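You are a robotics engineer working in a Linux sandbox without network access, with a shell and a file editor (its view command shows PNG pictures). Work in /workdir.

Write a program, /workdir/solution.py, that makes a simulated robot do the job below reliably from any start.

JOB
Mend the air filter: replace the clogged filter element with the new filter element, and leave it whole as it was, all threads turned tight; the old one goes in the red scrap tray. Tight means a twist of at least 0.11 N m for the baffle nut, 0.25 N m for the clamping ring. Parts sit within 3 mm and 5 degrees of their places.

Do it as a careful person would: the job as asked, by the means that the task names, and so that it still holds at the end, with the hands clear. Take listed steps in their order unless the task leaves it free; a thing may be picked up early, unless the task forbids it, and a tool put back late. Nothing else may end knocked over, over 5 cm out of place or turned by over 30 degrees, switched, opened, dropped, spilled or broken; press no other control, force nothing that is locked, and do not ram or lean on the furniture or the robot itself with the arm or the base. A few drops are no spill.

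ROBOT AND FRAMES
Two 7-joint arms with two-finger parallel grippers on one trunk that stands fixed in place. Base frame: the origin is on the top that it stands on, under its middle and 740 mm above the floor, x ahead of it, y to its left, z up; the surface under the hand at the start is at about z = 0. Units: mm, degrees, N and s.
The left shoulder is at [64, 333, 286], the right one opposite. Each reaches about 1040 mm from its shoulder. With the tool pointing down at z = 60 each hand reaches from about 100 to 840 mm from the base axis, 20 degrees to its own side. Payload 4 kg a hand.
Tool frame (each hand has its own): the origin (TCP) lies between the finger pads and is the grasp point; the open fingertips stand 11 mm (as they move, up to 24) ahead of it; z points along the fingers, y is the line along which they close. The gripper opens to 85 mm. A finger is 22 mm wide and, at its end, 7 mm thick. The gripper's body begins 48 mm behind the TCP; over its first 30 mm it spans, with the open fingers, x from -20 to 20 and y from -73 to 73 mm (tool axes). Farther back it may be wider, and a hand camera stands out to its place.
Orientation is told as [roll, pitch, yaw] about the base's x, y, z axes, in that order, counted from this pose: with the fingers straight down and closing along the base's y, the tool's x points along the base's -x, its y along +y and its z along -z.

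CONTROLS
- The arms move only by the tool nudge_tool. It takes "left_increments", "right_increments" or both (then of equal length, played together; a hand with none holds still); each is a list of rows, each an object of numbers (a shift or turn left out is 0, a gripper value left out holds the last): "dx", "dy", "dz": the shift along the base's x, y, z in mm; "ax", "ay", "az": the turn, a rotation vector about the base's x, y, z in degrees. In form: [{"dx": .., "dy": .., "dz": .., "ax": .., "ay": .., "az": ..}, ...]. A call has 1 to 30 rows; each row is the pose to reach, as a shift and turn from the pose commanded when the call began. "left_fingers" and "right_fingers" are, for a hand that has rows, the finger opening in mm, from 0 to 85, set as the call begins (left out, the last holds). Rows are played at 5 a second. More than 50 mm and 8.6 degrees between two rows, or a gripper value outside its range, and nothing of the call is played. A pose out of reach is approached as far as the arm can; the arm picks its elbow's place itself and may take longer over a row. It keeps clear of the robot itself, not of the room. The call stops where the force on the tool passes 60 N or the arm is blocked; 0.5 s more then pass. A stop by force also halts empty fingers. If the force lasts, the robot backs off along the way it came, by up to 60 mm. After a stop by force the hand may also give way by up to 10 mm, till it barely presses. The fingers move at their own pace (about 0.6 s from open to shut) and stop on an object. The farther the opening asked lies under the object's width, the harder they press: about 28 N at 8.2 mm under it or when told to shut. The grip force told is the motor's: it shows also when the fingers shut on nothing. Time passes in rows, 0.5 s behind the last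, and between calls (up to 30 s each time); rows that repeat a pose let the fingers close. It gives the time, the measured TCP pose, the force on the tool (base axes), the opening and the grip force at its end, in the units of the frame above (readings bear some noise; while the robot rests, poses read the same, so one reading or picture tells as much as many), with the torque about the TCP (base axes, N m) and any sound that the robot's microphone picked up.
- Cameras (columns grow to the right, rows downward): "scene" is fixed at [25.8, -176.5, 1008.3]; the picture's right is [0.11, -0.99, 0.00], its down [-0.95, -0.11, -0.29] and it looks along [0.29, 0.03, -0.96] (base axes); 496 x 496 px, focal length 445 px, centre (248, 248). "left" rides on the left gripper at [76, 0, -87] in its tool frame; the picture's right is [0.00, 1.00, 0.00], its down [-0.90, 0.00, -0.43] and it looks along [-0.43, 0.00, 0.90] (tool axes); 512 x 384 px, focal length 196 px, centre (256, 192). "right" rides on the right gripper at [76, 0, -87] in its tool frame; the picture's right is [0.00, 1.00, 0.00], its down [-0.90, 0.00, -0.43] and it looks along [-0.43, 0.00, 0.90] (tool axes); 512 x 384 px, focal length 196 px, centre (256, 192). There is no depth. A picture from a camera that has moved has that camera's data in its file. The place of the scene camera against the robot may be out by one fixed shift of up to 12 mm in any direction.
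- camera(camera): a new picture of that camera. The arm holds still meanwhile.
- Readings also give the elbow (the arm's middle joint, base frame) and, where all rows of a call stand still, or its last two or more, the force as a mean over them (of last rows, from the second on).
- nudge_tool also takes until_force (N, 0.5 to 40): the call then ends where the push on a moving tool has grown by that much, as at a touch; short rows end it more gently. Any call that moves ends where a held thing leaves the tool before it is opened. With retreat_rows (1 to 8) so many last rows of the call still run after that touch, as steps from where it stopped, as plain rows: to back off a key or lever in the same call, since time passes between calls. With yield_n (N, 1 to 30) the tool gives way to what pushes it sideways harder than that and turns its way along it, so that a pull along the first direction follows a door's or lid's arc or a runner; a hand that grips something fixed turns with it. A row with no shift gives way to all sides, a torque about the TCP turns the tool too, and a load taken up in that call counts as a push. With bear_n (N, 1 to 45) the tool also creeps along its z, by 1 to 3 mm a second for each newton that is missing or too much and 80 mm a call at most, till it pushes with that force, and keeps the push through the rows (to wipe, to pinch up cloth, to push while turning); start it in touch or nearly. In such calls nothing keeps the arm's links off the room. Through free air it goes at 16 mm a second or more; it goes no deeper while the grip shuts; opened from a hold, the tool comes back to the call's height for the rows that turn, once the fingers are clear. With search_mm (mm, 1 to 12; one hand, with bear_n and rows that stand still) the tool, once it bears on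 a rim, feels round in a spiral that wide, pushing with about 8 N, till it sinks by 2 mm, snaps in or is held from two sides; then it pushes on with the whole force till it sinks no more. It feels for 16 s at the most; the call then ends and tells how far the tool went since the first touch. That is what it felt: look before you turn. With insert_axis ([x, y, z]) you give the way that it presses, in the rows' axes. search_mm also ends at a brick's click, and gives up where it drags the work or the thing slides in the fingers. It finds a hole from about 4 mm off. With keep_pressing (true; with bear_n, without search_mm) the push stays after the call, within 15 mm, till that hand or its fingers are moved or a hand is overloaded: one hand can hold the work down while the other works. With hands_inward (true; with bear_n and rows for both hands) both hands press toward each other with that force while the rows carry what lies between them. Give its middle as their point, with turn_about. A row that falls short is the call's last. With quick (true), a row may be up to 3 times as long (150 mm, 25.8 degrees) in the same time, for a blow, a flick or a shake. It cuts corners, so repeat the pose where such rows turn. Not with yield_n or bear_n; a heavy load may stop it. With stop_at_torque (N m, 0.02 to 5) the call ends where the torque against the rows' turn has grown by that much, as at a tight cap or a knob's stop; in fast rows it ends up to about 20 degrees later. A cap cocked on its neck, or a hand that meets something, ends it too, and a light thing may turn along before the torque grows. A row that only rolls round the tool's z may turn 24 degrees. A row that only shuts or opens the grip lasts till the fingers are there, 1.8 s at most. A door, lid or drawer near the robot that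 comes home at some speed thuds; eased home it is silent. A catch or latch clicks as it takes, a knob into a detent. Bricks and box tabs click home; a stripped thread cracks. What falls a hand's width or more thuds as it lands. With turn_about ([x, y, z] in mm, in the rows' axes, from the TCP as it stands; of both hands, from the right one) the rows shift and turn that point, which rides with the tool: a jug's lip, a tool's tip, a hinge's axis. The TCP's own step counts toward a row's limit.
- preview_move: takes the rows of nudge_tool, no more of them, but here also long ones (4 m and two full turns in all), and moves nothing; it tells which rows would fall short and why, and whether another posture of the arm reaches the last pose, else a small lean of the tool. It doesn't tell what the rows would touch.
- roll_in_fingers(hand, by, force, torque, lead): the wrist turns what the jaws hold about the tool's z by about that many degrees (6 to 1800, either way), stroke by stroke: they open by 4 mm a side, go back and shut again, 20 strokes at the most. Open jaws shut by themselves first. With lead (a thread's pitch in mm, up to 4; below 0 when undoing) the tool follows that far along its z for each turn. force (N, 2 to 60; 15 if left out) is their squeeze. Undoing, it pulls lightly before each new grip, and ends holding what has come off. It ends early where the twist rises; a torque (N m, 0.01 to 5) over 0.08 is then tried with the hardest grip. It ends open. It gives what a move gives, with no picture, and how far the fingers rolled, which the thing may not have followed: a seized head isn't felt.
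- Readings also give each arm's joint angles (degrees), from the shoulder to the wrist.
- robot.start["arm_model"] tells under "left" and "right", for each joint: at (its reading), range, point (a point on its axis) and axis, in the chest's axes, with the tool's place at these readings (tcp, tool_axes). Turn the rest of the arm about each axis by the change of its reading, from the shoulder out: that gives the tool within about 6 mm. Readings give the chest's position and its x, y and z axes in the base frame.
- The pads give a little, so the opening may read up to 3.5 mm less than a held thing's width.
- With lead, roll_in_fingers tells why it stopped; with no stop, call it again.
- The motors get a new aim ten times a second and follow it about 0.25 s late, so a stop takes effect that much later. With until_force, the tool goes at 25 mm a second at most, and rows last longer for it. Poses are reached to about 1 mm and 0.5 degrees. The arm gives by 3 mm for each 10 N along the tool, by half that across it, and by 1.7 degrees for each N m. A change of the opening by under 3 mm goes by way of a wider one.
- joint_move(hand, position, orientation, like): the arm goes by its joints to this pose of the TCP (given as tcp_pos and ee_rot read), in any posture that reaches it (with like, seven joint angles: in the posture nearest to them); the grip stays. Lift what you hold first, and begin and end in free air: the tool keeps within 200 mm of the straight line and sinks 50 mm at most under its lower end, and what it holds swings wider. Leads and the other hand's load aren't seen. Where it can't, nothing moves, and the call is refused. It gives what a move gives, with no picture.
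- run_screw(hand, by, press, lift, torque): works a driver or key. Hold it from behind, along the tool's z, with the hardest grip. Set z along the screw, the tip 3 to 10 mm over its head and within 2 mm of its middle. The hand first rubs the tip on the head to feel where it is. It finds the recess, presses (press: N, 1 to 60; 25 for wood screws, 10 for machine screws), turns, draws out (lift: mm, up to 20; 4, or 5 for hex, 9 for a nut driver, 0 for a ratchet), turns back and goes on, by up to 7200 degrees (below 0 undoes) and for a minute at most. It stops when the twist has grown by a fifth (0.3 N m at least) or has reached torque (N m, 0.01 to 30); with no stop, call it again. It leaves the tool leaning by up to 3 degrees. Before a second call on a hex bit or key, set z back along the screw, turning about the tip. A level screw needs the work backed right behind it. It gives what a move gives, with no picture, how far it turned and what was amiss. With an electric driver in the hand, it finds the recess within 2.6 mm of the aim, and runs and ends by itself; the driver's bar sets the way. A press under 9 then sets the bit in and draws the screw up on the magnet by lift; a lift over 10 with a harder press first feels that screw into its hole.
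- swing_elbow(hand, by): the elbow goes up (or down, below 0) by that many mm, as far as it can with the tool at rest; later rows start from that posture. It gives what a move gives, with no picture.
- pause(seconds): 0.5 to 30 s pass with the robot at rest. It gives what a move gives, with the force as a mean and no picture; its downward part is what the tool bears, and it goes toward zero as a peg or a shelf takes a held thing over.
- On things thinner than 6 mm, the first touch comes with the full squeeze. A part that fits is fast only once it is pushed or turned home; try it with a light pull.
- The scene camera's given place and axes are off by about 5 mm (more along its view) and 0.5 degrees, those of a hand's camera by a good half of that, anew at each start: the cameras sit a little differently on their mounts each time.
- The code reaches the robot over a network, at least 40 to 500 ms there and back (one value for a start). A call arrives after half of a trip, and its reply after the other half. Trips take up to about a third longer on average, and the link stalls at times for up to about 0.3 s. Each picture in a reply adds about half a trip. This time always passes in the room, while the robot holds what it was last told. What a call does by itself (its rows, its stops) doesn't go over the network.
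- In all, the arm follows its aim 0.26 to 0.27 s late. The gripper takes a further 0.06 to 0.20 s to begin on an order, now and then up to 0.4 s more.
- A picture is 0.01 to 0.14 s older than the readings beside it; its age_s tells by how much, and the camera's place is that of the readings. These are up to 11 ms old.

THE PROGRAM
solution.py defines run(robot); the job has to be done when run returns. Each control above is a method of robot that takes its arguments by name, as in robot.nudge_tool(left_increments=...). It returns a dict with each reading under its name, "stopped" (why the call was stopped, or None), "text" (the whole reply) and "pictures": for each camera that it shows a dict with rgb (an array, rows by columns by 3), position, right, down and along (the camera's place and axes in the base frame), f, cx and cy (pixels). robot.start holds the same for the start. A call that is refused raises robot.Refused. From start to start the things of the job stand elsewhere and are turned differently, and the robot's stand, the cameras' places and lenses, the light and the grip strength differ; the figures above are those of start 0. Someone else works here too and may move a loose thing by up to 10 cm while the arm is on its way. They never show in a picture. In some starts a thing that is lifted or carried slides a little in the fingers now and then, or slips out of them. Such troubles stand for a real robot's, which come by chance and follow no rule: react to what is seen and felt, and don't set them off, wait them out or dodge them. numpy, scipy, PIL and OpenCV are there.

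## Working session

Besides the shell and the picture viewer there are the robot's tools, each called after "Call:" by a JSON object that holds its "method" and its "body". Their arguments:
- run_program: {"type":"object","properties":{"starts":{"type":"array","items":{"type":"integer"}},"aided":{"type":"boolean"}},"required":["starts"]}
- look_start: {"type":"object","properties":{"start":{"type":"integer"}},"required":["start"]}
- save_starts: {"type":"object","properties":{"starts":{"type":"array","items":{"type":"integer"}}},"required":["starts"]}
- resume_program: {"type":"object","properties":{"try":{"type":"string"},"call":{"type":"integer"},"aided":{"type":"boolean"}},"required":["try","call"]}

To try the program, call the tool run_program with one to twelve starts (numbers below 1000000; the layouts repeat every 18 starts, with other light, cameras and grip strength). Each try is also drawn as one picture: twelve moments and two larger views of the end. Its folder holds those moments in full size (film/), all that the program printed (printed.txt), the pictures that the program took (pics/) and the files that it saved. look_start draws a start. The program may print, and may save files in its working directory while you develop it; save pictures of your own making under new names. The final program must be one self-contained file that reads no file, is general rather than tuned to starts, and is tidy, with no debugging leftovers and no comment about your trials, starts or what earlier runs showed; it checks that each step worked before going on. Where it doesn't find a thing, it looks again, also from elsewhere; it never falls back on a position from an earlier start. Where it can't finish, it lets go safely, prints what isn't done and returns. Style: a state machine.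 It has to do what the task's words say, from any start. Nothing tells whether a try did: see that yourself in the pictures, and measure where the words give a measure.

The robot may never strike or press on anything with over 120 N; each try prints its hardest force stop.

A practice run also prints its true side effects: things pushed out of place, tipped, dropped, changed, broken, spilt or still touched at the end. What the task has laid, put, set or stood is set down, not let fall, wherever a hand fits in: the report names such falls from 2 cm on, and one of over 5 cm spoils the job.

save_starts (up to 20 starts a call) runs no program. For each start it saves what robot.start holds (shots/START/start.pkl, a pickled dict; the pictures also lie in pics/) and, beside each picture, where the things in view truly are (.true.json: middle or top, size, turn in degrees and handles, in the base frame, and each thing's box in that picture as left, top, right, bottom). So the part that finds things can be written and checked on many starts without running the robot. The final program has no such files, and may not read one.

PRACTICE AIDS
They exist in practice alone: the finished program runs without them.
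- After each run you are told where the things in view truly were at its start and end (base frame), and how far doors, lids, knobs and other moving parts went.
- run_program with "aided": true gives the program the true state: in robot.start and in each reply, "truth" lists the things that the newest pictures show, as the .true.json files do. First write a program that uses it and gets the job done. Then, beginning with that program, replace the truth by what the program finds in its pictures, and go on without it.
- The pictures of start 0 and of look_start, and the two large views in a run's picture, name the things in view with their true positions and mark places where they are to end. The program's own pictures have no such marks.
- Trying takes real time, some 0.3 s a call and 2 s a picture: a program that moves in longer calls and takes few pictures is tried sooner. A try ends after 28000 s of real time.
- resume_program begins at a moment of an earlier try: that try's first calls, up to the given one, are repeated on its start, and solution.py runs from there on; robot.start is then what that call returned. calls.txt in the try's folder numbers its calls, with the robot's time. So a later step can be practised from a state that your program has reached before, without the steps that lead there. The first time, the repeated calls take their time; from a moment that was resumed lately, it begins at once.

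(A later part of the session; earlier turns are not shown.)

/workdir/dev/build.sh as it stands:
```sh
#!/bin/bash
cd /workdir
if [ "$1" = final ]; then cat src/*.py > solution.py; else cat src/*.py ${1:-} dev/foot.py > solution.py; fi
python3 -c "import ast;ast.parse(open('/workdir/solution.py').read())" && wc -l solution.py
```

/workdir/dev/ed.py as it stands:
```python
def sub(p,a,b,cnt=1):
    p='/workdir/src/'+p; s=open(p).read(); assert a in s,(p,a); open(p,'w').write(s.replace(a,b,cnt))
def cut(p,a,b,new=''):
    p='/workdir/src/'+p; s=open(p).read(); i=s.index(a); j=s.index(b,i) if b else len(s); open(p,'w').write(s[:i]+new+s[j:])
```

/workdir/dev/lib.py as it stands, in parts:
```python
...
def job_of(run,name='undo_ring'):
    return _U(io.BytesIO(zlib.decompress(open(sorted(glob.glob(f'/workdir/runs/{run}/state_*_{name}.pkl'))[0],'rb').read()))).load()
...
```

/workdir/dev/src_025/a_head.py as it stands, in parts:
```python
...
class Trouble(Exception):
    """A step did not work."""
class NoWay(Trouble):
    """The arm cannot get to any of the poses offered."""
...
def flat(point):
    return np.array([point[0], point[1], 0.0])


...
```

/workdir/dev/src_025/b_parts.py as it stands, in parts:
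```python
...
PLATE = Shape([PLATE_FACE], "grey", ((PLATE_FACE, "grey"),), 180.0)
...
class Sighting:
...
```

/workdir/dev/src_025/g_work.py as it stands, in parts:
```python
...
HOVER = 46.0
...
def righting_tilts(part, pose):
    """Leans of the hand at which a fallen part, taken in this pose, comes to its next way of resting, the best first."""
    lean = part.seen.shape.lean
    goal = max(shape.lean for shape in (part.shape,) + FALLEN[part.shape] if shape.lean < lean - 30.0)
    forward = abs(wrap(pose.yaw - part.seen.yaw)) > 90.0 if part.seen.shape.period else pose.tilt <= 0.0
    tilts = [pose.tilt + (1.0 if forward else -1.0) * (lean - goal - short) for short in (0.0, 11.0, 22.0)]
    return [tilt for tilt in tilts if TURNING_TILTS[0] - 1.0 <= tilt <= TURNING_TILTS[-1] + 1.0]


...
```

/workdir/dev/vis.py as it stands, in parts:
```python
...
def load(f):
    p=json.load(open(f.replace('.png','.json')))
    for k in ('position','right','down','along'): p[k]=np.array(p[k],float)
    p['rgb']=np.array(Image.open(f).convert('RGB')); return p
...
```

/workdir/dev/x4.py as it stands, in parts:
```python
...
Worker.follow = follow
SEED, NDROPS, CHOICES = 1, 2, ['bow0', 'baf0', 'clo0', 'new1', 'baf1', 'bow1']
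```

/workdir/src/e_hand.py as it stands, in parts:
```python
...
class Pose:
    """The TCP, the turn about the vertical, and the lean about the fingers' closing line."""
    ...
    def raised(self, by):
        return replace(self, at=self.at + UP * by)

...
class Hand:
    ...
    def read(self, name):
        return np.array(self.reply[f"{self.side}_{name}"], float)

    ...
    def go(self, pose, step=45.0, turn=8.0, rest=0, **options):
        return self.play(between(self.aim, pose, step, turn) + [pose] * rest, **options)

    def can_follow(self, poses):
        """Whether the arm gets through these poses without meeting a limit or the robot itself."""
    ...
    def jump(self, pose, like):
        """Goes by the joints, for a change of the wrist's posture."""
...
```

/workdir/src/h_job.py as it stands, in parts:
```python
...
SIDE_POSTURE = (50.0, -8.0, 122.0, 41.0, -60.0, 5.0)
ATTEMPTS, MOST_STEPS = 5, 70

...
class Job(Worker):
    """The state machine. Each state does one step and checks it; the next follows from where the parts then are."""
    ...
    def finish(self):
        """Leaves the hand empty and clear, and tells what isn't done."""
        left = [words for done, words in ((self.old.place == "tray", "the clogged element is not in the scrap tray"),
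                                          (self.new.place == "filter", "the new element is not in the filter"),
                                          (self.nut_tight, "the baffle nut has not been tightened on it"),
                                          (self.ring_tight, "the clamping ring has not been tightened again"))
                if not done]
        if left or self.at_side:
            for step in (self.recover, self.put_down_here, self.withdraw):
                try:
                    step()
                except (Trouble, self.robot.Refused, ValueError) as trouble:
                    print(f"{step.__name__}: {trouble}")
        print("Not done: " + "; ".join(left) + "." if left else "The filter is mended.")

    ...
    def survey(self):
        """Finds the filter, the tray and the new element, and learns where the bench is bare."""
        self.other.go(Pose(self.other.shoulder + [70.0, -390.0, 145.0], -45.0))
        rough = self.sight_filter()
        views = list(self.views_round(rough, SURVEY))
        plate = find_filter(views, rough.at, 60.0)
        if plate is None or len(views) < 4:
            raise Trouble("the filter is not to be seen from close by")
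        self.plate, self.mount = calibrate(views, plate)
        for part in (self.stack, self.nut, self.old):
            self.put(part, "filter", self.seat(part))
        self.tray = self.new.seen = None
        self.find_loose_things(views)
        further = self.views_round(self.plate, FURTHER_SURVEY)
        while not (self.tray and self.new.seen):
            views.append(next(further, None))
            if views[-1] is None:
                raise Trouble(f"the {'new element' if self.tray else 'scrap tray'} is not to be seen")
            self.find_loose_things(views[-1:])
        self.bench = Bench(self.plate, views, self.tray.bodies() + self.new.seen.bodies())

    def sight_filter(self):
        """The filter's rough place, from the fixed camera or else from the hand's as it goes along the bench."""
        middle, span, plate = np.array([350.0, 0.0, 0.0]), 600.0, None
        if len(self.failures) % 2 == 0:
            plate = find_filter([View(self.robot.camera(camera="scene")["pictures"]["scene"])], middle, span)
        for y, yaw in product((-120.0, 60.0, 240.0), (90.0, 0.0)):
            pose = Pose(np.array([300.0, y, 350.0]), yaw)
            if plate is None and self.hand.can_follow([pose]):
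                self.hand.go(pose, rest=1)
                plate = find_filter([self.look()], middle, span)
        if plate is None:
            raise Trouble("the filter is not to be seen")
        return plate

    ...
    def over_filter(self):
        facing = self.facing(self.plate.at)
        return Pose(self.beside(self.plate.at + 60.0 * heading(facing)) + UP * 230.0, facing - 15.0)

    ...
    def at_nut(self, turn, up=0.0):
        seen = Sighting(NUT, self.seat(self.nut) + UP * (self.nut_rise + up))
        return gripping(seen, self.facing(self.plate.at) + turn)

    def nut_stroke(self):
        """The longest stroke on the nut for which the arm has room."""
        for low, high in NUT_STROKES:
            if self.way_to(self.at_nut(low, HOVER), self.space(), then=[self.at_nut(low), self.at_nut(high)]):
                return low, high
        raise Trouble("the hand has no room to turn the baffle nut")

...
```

```bash
cd /workdir; cat > /tmp/a.py <<'E'
exec(open('dev/lib.py').read())
seen=set()
rows=[]
for p in sorted(glob.glob('runs/02[1-7]*/state_*_undo_ring.pkl')):
    r=p.split('/')[1]; s=int(r.split('start')[1])
    if s in seen: continue
    seen.add(s)
    try: j=job_of(r,'undo_ring')
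    except Exception as e: continue
    rows.append((j.other.reply['right_elbow'],s,j.other.reply['right_joint angles']))
for e in sorted(rows): print(*e)
print()
for s in sorted(int(os.path.basename(p)) for p in glob.glob('shots/*')):
    st=pickle.load(open(f'shots/{s}/start.pkl','rb'))
    if s%18==16: print(s,st['right_tcp_pos'],st['right_ee_rot'],st['right_elbow'],st['right_joint angles'],'| L',st['left_tcp_pos'],st['left_elbow'])
E
python3 /tmp/a.py
```

```text
[-16.1, -455.3, 681.2] 13 [51.8, -21.0, 108.5, 71.8, 20.4, 100.7, -163.4]
[9.3, -432.1, 689.4] 124 [56.3, -16.2, 121.6, 72.5, 14.0, 98.8, -156.5]
[14.7, -432.0, 692.7] 108 [58.6, -16.1, 125.0, 71.6, 13.0, 99.1, -155.6]
[27.9, -424.0, 695.3] 17 [-104.3, 14.4, -34.0, 69.6, 8.0, 98.4, -152.9]
[63.0, -415.1, 699.8] 7 [-82.6, 11.8, -3.5, 70.5, 0.6, 97.6, -145.6]
[76.5, -411.8, 701.1] 44 [-74.9, 11.0, 6.3, 71.5, -1.2, 97.3, -144.0]
[88.7, -412.2, 695.8] 2 [-65.4, 12.1, 20.4, 70.3, -4.4, 98.7, -140.4]
[90.3, -411.0, 698.0] 10 [-66.2, 11.5, 19.5, 71.2, -4.1, 98.1, -140.3]
[91.0, -410.7, 699.3] 20 [-65.2, 11.5, 19.9, 71.1, -4.1, 97.9, -140.8]
[91.8, -411.3, 699.2] 32 [-65.1, 11.4, 19.8, 71.2, -4.1, 97.9, -141.1]
[92.6, -413.6, 696.6] 9 [-66.0, 11.9, 19.2, 71.1, -4.2, 98.1, -140.8]
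[98.7, -409.7, 694.9] 14 [-59.1, 12.0, 28.4, 71.2, -5.9, 98.3, -139.0]
[101.1, -412.0, 696.8] 11 [-59.0, 12.1, 28.5, 71.0, -6.1, 98.4, -138.9]
[107.5, -411.3, 696.6] 114 [-54.3, 12.4, 34.3, 71.0, -6.9, 98.6, -138.0]
[108.3, -407.6, 696.3] 112 [-54.6, 12.1, 34.3, 72.3, -6.8, 97.5, -137.5]
[109.2, -410.4, 693.9] 12 [-54.1, 12.1, 34.6, 71.8, -7.0, 98.1, -137.9]
[112.1, -409.6, 698.6] 0 [-53.4, 12.3, 35.7, 71.6, -7.0, 98.3, -137.6]
[116.6, -410.5, 696.2] 111 [-49.8, 12.9, 41.6, 71.7, -8.5, 98.4, -135.9]
[117.3, -409.5, 695.6] 27 [-50.4, 12.8, 40.4, 71.7, -8.4, 98.5, -136.1]
[120.3, -409.4, 695.9] 119 [-48.7, 13.1, 42.7, 71.6, -9.1, 98.7, -135.6]
[121.1, -411.6, 690.7] 116 [-49.8, 13.3, 42.0, 71.3, -9.1, 98.9, -135.5]
[126.7, -405.4, 694.5] 23 [-45.3, 13.2, 47.4, 72.0, -9.9, 98.6, -134.2]
[128.3, -410.2, 692.6] 5 [-45.3, 13.7, 48.4, 71.9, -10.5, 98.9, -134.0]
[137.4, -402.4, 694.4] 8 [-38.3, 14.1, 57.0, 73.3, -12.0, 98.6, -132.2]
[140.7, -409.5, 691.3] 16 [-39.7, 14.5, 55.9, 72.8, -12.2, 98.6, -132.2]
[142.1, -408.1, 693.4] 4 [-38.6, 15.1, 58.3, 72.3, -13.1, 99.5, -131.1]
[142.9, -408.5, 691.5] 1 [-40.0, 15.0, 56.5, 71.5, -12.8, 100.0, -131.4]
[143.1, -410.1, 688.5] 122 [-38.7, 15.0, 57.7, 72.3, -13.0, 99.4, -131.5]
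[143.3, -410.2, 690.4] 123 [-37.9, 15.1, 59.0, 72.8, -13.0, 99.0, -131.1]
[146.3, -407.9, 694.0] 6 [-38.1, 15.3, 59.0, 72.6, -13.3, 98.9, -130.8]
[150.0, -415.4, 690.9] 28 [-39.3, 16.1, 59.2, 71.7, -14.1, 99.9, -129.9]
[150.7, -411.6, 689.5] 24 [-38.7, 16.0, 59.7, 71.7, -14.0, 99.9, -130.0]
[161.6, -418.1, 684.5] 15 [-36.4, 17.7, 64.6, 71.1, -16.1, 101.0, -128.3]
[179.0, -411.7, 681.2] 109 [-32.0, 19.4, 72.6, 72.0, -18.8, 101.5, -125.1]
[180.9, -417.2, 680.1] 118 [-32.2, 19.6, 72.9, 72.1, -19.0, 101.7, -124.6]
[181.0, -413.8, 679.6] 34 [-29.9, 19.5, 75.5, 73.1, -19.2, 101.1, -124.4]
[183.0, -414.8, 683.1] 35 [-30.7, 20.1, 75.3, 72.4, -19.7, 101.5, -124.2]
[186.0, -418.8, 677.3] 115 [-31.3, 20.3, 75.1, 72.4, -20.1, 101.4, -123.6]
[190.0, -418.6, 674.8] 19 [-30.3, 21.1, 77.3, 71.9, -20.9, 102.3, -122.9]
[191.7, -423.0, 674.1] 3 [-31.0, 21.6, 77.6, 71.3, -21.6, 103.3, -122.2]

16 [364.3, -510.2, 339.4] [0.0, 0.0, 0.0] [107.8, -338.4, 703.2] [-3.4, 6.0, 31.0, 95.0, -3.1, 79.9, -145.2] | L [376.0, -14.1, 447.1] [174.0, 211.0, 671.3]
34 [430.1, -466.6, 339.9] [0.0, 0.0, 0.1] [176.3, -286.2, 690.2] [25.1, 16.3, 61.1, 89.0, -14.3, 83.1, -143.3] | L [459.5, -5.8, 374.3] [233.9, 211.0, 650.7]
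52 [391.0, -560.1, 398.9] [0.0, 0.0, 0.0] [156.5, -350.5, 697.0] [-7.2, 13.2, 37.3, 76.7, -7.9, 92.7, -136.6] | L [459.6, -13.4, 399.6] [243.6, 206.8, 646.4]
70 [339.4, -477.0, 367.2] [0.0, 0.0, 0.0] [60.3, -334.1, 706.5] [-23.5, 0.3, 4.5, 95.2, 0.0, 84.6, -152.0] | L [459.7, -14.0, 377.5] [232.0, 199.3, 644.5]
88 [417.4, -488.2, 398.3] [0.0, 0.0, 0.0] [163.2, -302.4, 695.7] [18.8, 13.9, 57.4, 79.4, -11.7, 92.9, -142.8] | L [372.5, -52.8, 447.0] [186.9, 180.9, 658.0]
106 [400.9, -482.0, 380.3] [0.0, 0.0, 0.0] [129.5, -326.5, 699.6] [7.9, 8.7, 38.8, 85.2, -5.5, 88.0, -149.3] | L [369.2, -71.7, 339.3] [160.1, 159.0, 660.2]
124 [388.9, -437.6, 388.2] [0.0, 0.0, 0.1] [128.0, -258.5, 695.3] [52.2, 12.6, 88.1, 88.8, -12.6, 90.7, -144.3] | L [452.7, -80.8, 352.0] [240.3, 146.9, 616.5]
142 [388.2, -433.4, 441.3] [0.0, -0.1, 0.0] [117.8, -278.3, 697.7] [49.3, 9.7, 82.1, 78.9, -9.8, 99.5, -148.9] | L [452.7, -80.3, 354.4] [239.6, 146.6, 619.6]
160 [418.2, -441.4, 352.6] [0.0, 0.0, 0.0] [158.0, -267.4, 690.4] [37.6, 15.2, 72.1, 90.2, -14.6, 85.1, -144.8] | L [369.7, -70.1, 417.2] [174.5, 166.8, 656.4]
178 [355.1, -411.2, 435.9] [0.0, 0.0, 0.0] [51.7, -330.3, 708.0] [-18.6, -0.7, -2.8, 83.6, 0.0, 97.1, -164.3] | L [375.0, -29.1, 447.5] [169.4, 194.2, 668.6]
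196 [376.0, -392.3, 423.0] [0.0, 0.0, 0.0] [68.7, -336.5, 707.8] [-0.4, 0.9, 11.3, 84.4, -0.2, 94.7, -168.3] | L [454.9, -65.9, 388.3] [230.8, 138.8, 620.3]
214 [341.3, -422.8, 423.7] [0.0, 0.0, 0.0] [39.3, -327.0, 706.2] [-20.0, -2.3, -1.4, 87.3, -0.1, 94.9, -161.4] | L [369.4, -71.6, 421.6] [196.8, 178.5, 656.5]
232 [309.6, -446.7, 396.1] [-0.1, -0.1, 0.1] [57.0, -257.3, 700.3] [-94.4, -9.2, -56.5, 94.0, -7.6, 91.0, -141.8] | L [456.4, -55.1, 382.4] [226.1, 151.3, 628.3]
250 [361.6, -405.6, 440.8] [0.0, 0.0, 0.0] [56.4, -335.6, 707.1] [-6.0, -0.3, 8.4, 82.3, 0.0, 98.0, -165.7] | L [376.0, -10.0, 447.1] [175.5, 215.7, 676.6]
268 [427.4, -499.7, 370.1] [0.0, 0.0, 0.0] [163.5, -328.4, 691.7] [4.2, 13.7, 38.7, 81.7, -8.5, 87.6, -145.9] | L [375.4, -26.1, 447.2] [173.8, 201.9, 667.2]
286 [405.0, -478.7, 364.7] [0.1, 0.0, 0.0] [130.5, -324.7, 697.7] [9.5, 9.3, 40.0, 87.6, -6.0, 85.3, -149.3] | L [374.9, -33.3, 446.9] [180.1, 192.7, 667.7]
304 [401.6, -570.0, 375.1] [0.0, 0.0, 0.0] [169.3, -358.5, 689.9] [-11.7, 15.0, 32.3, 78.3, -8.0, 88.9, -136.7] | L [374.5, -35.7, 447.2] [176.2, 193.8, 665.3]
322 [362.6, -467.6, 411.6] [0.0, 0.0, 0.0] [77.5, -339.2, 708.1] [-9.1, 2.1, 16.5, 85.3, -0.6, 92.7, -154.4] | L [372.5, -52.4, 447.1] [189.4, 182.7, 658.1]
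340 [416.8, -560.8, 338.7] [0.0, 0.0, 0.0] [178.2, -361.9, 688.8] [-11.6, 16.4, 29.7, 83.0, -8.1, 82.7, -138.7] | L [459.7, -12.8, 394.0] [240.1, 203.9, 645.2]
358 [435.8, -456.8, 367.2] [0.0, 0.0, 0.1] [184.8, -268.0, 681.5] [30.4, 18.4, 69.3, 84.1, -17.2, 89.2, -141.8] | L [456.5, -54.5, 382.6] [260.7, 180.0, 623.7]
376 [411.8, -448.6, 397.5] [0.0, 0.0, 0.0] [134.4, -301.9, 697.6] [28.9, 10.5, 59.5, 82.9, -9.0, 91.7, -150.1] | L [375.9, -11.3, 447.3] [178.8, 217.5, 675.9]
```

```bash
cd /workdir; cat > dev/x6.py <<'E'


def survey(self):
    goal = Pose(self.other.shoulder + [70.0, -390.0, 145.0], -45.0)
    self.other.go(goal)
    at = flat(next(t for t in self.robot.start['truth'] if t['name'] == 'clamping ring')['centre'])
    self.plate = Sighting(PLATE, at)
    self.hand.go(self.over_filter().raised(60.0), fingers=62.0); self.hand.go(self.over_filter())
    def report(label):
        o = self.other
        note(label, o.read('elbow'), o.read('joint angles'), o.read('tcp_pos'), o.reply['time_s'])
        for up in (90.0, HOVER, 0.0):
            row = ''
            for turn in range(-150, 166, 15):
                row += '#' if self.hand.can_follow([replace(self.over_filter(), yaw=self.at_nut(turn).yaw), self.at_nut(turn, up)]) else '.'
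            note('MAP', up, row)
    report('parked')
    self.other.reply = self.robot.swing_elbow(hand='right', by=60.0)
    note(self.other.reply['text'][-200:])
    report('swung')
    self.other.jump(goal, (-110.0, 15.0, -42.0, 70.0, 10.0, 98.0, -155.0))
    report('jumped')
    raise SystemExit
def run_(self):
    try: survey(self)
    except SystemExit: pass
Job.run = run_
E
dev/build.sh dev/x6.py
```

```text
1659 solution.py
```

Call:
{"method": "run_program", "body": {"starts": [34,358,124,232], "aided": true}}

```text
start 34: the program ran to its end; ended at 48 s after 203 calls; force stops 0; side effects: none; picture: runs/029_start34/film.png
truly, at the start (base frame, mm): new filter element middle [306.0, -266.0, 16.0], turned -92.0 degrees; filter bowl middle [200.0, -350.0, 111.0], turned -90.0 degrees; bowl guard middle [200.0, -350.0, 97.0], turned -90.0 degrees; baffle nut middle [200.0, -350.0, 106.0], turned -90.0 degrees; clamping ring middle [200.0, -350.0, 68.0], turned -90.0 degrees; red scrap tray top [260.0, -485.0, 4.0], turned -90.0 degrees; leaflet middle [524.0, -349.0, 133.0], turned -91.0 degrees; piping chart middle [544.0, 100.0, 133.0], turned -90.0 degrees; scrap tray middle [260.0, -485.0, 13.0], turned -90.0 degrees; black tube plug middle [241.0, -144.0, 7.0], turned -90.0 degrees
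truly, at the end (base frame, mm): new filter element middle [306.0, -266.0, 16.0], turned -92.0 degrees; filter bowl middle [200.0, -350.0, 111.0], turned -90.0 degrees; bowl guard middle [200.0, -350.0, 97.0], turned -90.0 degrees; baffle nut middle [200.0, -350.0, 106.0], turned -90.0 degrees; clamping ring middle [200.0, -350.0, 68.0], turned -90.0 degrees; red scrap tray top [260.0, -485.0, 4.0], turned -90.0 degrees; black tube plug middle [241.0, -144.0, 7.0], turned -90.0 degrees; blue tube plug middle [189.0, -153.0, 7.0], turned -90.0 degrees; black tube plug middle [137.0, -141.0, 7.0], turned -90.0 degrees; blue tube plug middle [85.0, -151.0, 7.0], turned -90.0 degrees; scrap tray middle [260.0, -485.0, 13.0], turned -90.0 degrees; leaflet middle [524.0, -349.0, 133.0], turned -91.0 degrees

start 358: the program ran to its end; ended at 36 s after 203 calls; force stops 0; side effects: none; picture: runs/029_start358/film.png
truly, at the start (base frame, mm): new filter element middle [306.0, -266.0, 16.0], turned -92.0 degrees; filter bowl middle [200.0, -350.0, 111.0], turned -90.0 degrees; bowl guard middle [200.0, -350.0, 97.0], turned -90.0 degrees; baffle nut middle [200.0, -350.0, 106.0], turned -90.0 degrees; clamping ring middle [200.0, -350.0, 68.0], turned -90.0 degrees; red scrap tray top [260.0, -485.0, 4.0], turned -90.0 degrees; leaflet middle [524.0, -349.0, 133.0], turned -91.0 degrees; piping chart middle [544.0, 100.0, 133.0], turned -90.0 degrees; scrap tray middle [260.0, -485.0, 13.0], turned -90.0 degrees; black tube plug middle [241.0, -144.0, 7.0], turned -90.0 degrees
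truly, at the end (base frame, mm): new filter element middle [306.0, -266.0, 16.0], turned -92.0 degrees; filter bowl middle [200.0, -350.0, 111.0], turned -90.0 degrees; bowl guard middle [200.0, -350.0, 97.0], turned -90.0 degrees; baffle nut middle [200.0, -350.0, 106.0], turned -90.0 degrees; clamping ring middle [200.0, -350.0, 68.0], turned -90.0 degrees; red scrap tray top [260.0, -485.0, 4.0], turned -90.0 degrees; black tube plug middle [241.0, -144.0, 7.0], turned -90.0 degrees; scrap tray middle [260.0, -485.0, 13.0], turned -90.0 degrees; leaflet middle [524.0, -349.0, 133.0], turned -91.0 degrees

start 124: the program ran to its end; ended at 32 s after 203 calls; force stops 0; side effects: none; picture: runs/029_start124/film.png
truly, at the start (base frame, mm): new filter element middle [306.0, -266.0, 16.0], turned -92.0 degrees; filter bowl middle [200.0, -350.0, 111.0], turned -90.0 degrees; bowl guard middle [200.0, -350.0, 97.0], turned -90.0 degrees; baffle nut middle [200.0, -350.0, 106.0], turned -90.0 degrees; clamping ring middle [200.0, -350.0, 68.0], turned -90.0 degrees; red scrap tray top [260.0, -485.0, 4.0], turned -90.0 degrees; piping chart middle [544.0, 100.0, 133.0], turned -90.0 degrees; leaflet middle [524.0, -349.0, 133.0], turned -91.0 degrees; scrap tray middle [260.0, -485.0, 13.0], turned -90.0 degrees; black tube plug middle [241.0, -144.0, 7.0], turned -90.0 degrees; blue tube plug middle [189.0, -153.0, 7.0], turned -90.0 degrees
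truly, at the end (base frame, mm): new filter element middle [306.0, -266.0, 16.0], turned -92.0 degrees; filter bowl middle [200.0, -350.0, 111.0], turned -90.0 degrees; bowl guard middle [200.0, -350.0, 97.0], turned -90.0 degrees; baffle nut middle [200.0, -350.0, 106.0], turned -90.0 degrees; clamping ring middle [200.0, -350.0, 68.0], turned -90.0 degrees; red scrap tray top [260.0, -485.0, 4.0], turned -90.0 degrees; black tube plug middle [241.0, -144.0, 7.0], turned -90.0 degrees; blue tube plug middle [189.0, -153.0, 7.0], turned -90.0 degrees; black tube plug middle [137.0, -141.0, 7.0], turned -90.0 degrees; blue tube plug middle [85.0, -151.0, 7.0], turned -90.0 degrees; scrap tray middle [260.0, -485.0, 13.0], turned -90.0 degrees; leaflet middle [524.0, -349.0, 133.0], turned -91.0 degrees

start 232: the program ran to its end; ended at 46 s after 203 calls; force stops 0; side effects: none; picture: runs/029_start232/film.png
truly, at the start (base frame, mm): new filter element middle [306.0, -266.0, 16.0], turned -92.0 degrees; filter bowl middle [200.0, -350.0, 111.0], turned -90.0 degrees; bowl guard middle [200.0, -350.0, 97.0], turned -90.0 degrees; baffle nut middle [200.0, -350.0, 106.0], turned -90.0 degrees; clamping ring middle [200.0, -350.0, 68.0], turned -90.0 degrees; red scrap tray top [260.0, -485.0, 4.0], turned -90.0 degrees; piping chart middle [544.0, 100.0, 133.0], turned -90.0 degrees; leaflet middle [524.0, -349.0, 133.0], turned -91.0 degrees; scrap tray middle [260.0, -485.0, 13.0], turned -90.0 degrees; black tube plug middle [241.0, -144.0, 7.0], turned -90.0 degrees
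truly, at the end (base frame, mm): new filter element middle [306.0, -266.0, 16.0], turned -92.0 degrees; filter bowl middle [200.0, -350.0, 111.0], turned -90.0 degrees; bowl guard middle [200.0, -350.0, 97.0], turned -90.0 degrees; baffle nut middle [200.0, -350.0, 106.0], turned -90.0 degrees; clamping ring middle [200.0, -350.0, 68.0], turned -90.0 degrees; red scrap tray top [260.0, -485.0, 4.0], turned -90.0 degrees; black tube plug middle [241.0, -144.0, 7.0], turned -90.0 degrees; scrap tray middle [260.0, -485.0, 13.0], turned -90.0 degrees; leaflet middle [524.0, -349.0, 133.0], turned -91.0 degrees
```

```bash
cd /workdir; for d in runs/029_*; do echo == $d; grep -v "preview\|^[0-9]" $d/log.txt | cut -c1-200; done; grep preview runs/029_start34/log.txt | cut -c1-200 | awk '{$1="";print}' | sort | uniq -c | sort -rn | head
```

```text
== runs/029_start124
## parked [  10.3 -431.1  690.4] [  56.2  -16.1  122.2   72.6   13.3   98.5 -156. ] [ 129.5 -717.8  429.8] 2.4
## MAP 90.0 #......#...#########..
## MAP 46.0 ........##############
## MAP 0.0 .......###############
## ]
right_elbow: [43.8, -418.3, 698.6]
right hand out of reach, approached as far as the arm can: row 1
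chest position: [-0.2, 0.0, 285.7]
chest axes: [[1.0, 0.0, 0.0], [0.0, 1.0, 0.0], [0.0, 0.0, 1.0]]
## swung [  43.8 -418.3  698.6] [  69.2  -12.4  143.1   72.5    7.3   97.3 -149.4] [ 130.  -717.5  429.6] 13.1
## MAP 90.0 ...........#########..
## MAP 46.0 .........###########..
## MAP 0.0 .......###############
## jumped [  23.2 -424.5  693.5] [-105.6   14.6  -35.9   69.8    8.6   98.3 -153.4] [ 129.6 -720.1  430.6] 26.9
## MAP 90.0 #....#################
## MAP 46.0 #.....################
## MAP 0.0 .......###############
== runs/029_start232
## parked [  26.5 -425.   696.5] [-105.6   14.1  -35.9   70.1    8.5   98.3 -153.2] [ 129.8 -717.1  431.4] 3.0
## MAP 90.0 ##...#################
## MAP 46.0 #.....################
## MAP 0.0 ......################
## ]
right_elbow: [27.1, -423.4, 692.6]
right hand out of reach, approached as far as the arm can: row 1
chest position: [0.1, -0.0, 285.8]
chest axes: [[1.0, 0.0, 0.0], [0.0, 1.0, 0.0], [0.0, 0.0, 1.0]]
## swung [  27.1 -423.4  692.6] [-105.6   14.1  -35.9   70.1    8.5   98.3 -153.1] [ 129.7 -717.2  431.4] 20.0
## MAP 90.0 ##...#################
## MAP 46.0 #.....################
## MAP 0.0 ......################
## jumped [  25.7 -426.4  693.9] [-105.3   14.6  -35.8   69.6    8.7   98.4 -153.3] [ 130.3 -720.2  431.3] 33.6
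## MAP 90.0 #....#################
## MAP 46.0 #.....################
## MAP 0.0 ......################
== runs/029_start34
## parked [ 181.  -413.8  679.6] [ -29.9   19.5   75.5   73.1  -19.2  101.1 -124.4] [ 130.1 -716.8  430. ] 3.2
## MAP 90.0 ......................
## MAP 46.0 ......................
## MAP 0.0 ......................
## ]
right_elbow: [119.8, -402.2, 696.5]
right hand out of reach, approached as far as the arm can: row 1
chest position: [0.0, 0.0, 285.7]
chest axes: [[1.0, 0.0, 0.0], [0.0, 1.0, 0.0], [0.0, 0.0, 1.0]]
## swung [ 119.8 -402.2  696.5] [ -47.5   12.6   43.7   72.5   -8.7   98.2 -135.9] [ 130.1 -717.   430.1] 20.5
## MAP 90.0 #....#################
## MAP 46.0 #....#################
## MAP 0.0 #....#################
## jumped [  27.2 -430.5  692.2] [-105.2   14.8  -35.6   69.3    8.6   98.7 -153.1] [ 129.6 -719.9  431.2] 36.9
## MAP 90.0 #....#################
## MAP 46.0 #.....################
## MAP 0.0 ......################
== runs/029_start358
## parked [ 186.  -414.8  675.8] [ -31.1   20.9   77.3   72.1  -21.   102.5 -122.3] [ 126.3 -720.   432. ] 2.7
## MAP 90.0 ......................
## MAP 46.0 ......................
## MAP 0.0 ......................
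## 
right_elbow: [138.1, -412.8, 692.7]
right hand out of reach, approached as far as the arm can: row 1
chest position: [0.0, -0.1, 285.9]
chest axes: [[1.0, 0.0, 0.0], [0.0, 1.0, 0.0], [0.0, 0.0, 1.0]]
## swung [ 138.1 -412.8  692.7] [ -41.2   14.7   55.3   71.8  -12.3   99.5 -131.6] [ 126.2 -719.8  432.4] 16.0
## MAP 90.0 #...##################
## MAP 46.0 #....#################
## MAP 0.0 #....#################
## jumped [  25.4 -426.4  693.1] [-105.2   14.4  -35.2   69.8    8.2   98.2 -152.9] [ 129.8 -719.9  431. ] 28.6
## MAP 90.0 #....#################
## MAP 46.0 #.....################
## MAP 0.0 ......################
      2  survey>report>can_follow preview left hand would fall short: row 8 (row 8: the arm would meet the other arm; short by 40.0 mm and 0.0 degrees; no clear posture reaches the last pose f
      2  survey>report>can_follow preview left hand would fall short: row 7 (row 7: the arm would meet the other arm; short by 32.0 mm and 0.0 degrees; no clear posture reaches the last pose f
      2  survey>report>can_follow preview left hand would fall short: row 5 (row 5: the arm would meet the other arm; short by 26.0 mm and 0.0 degrees; no clear posture reaches the last pose f
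      2  survey>report>can_follow preview left hand would fall short: row 4 (row 4: the arm would meet the other arm; short by 21.0 mm and 0.0 degrees; no clear posture reaches the last pose f
      2  survey>report>can_follow preview left hand would fall short: row 3 (row 3: the arm would meet the other arm; short by 28.0 mm and 0.0 degrees; no clear posture reaches the last pose f
      2  survey>report>can_follow preview left hand would fall short: row 3 (row 3: the arm would meet the other arm; short by 22.0 mm and 0.0 degrees; no clear posture reaches the last pose f
      2  survey>report>can_follow preview left hand would fall short: row 10 (row 10: the arm would meet the other arm; short by 43.0 mm and 0.0 degrees; no clear posture reaches the last pose
      2  survey>report>can_follow preview left hand would fall short: row 10 (row 10: the arm would meet the other arm; short by 22.0 mm and 0.0 degrees; no clear posture reaches the last pose
      1  survey>report>can_follow preview left hand would fall short: row 9 (row 9: the arm would meet the other arm; short by 43.0 mm and 0.0 degrees; no clear posture reaches the last pose f
      1  survey>report>can_follow preview left hand would fall short: row 9 (row 9: the arm would meet the other arm; short by 42.0 mm and 0.0 degrees; no clear posture reaches the last pose f
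```

View /workdir/runs/029_start124/film.png

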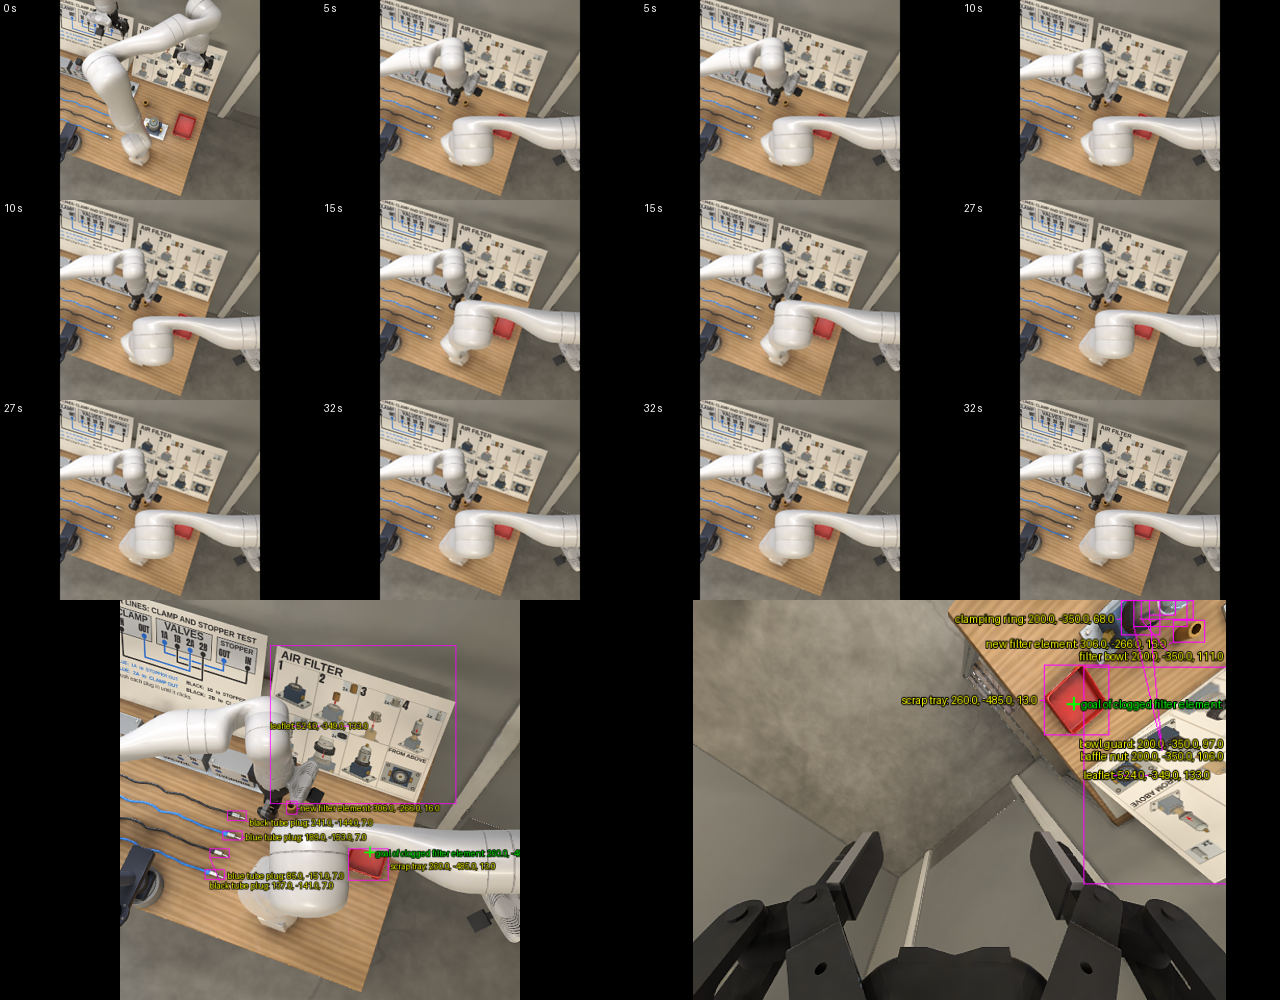

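```bash
cd /workdir; python3 - <<'E'
exec(open('dev/ed.py').read())
sub('h_job.py','''        self.other.go(Pose(self.other.shoulder + [70.0, -390.0, 145.0], -45.0))
''','''        self.swing_other_arm_aside()
''')
sub('h_job.py','''    def sight_filter(self):
''','''    def swing_other_arm_aside(self):
        """Takes the right hand and its elbow out of the left arm's way."""
        aside = Pose(self.other.shoulder + [70.0, -390.0, 145.0], -45.0)
        self.other.go(aside)
        with suppress(Trouble):
            self.other.jump(aside, RESTING_POSTURE)

    def sight_filter(self):
''')
sub('h_job.py','''ATTEMPTS, MOST_STEPS''','''RESTING_POSTURE = (-72.0, 11.0, 10.0, 71.0, -2.0, 97.0, -143.0)
ATTEMPTS, MOST_STEPS''')
sub('h_job.py','raise Trouble("the hand has no room to turn the baffle nut")','raise NoWay("the hand has no room to turn the baffle nut")')
E
awk 'length>120{print FILENAME": "FNR": "length}' src/*.py; python3 -m pyflakes --version 2>/dev/null; dev/build.sh dev/x4.py; sed -i 's/^SEED, NDROPS, CHOICES = 1, 2/SEED, NDROPS, CHOICES = 2, 1/' dev/x4.py; dev/build.sh dev/x4.py
```

```text
src/g_work.py: 13: 121
1671 solution.py
1671 solution.py
```

```bash
cd /workdir; python3 - <<'E'
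exec(open('dev/ed.py').read())
sub('g_work.py','"""Leans of the hand at which a fallen part, taken in this pose, comes to its next way of resting, the best first."""','"""Leans of the hand that bring a fallen part, taken in this pose, to its next way of resting, the best first."""')
E
awk 'length>120{print FILENAME": "FNR": "length}' src/*.py; dev/build.sh dev/x4.py
```

```text
1671 solution.py
```

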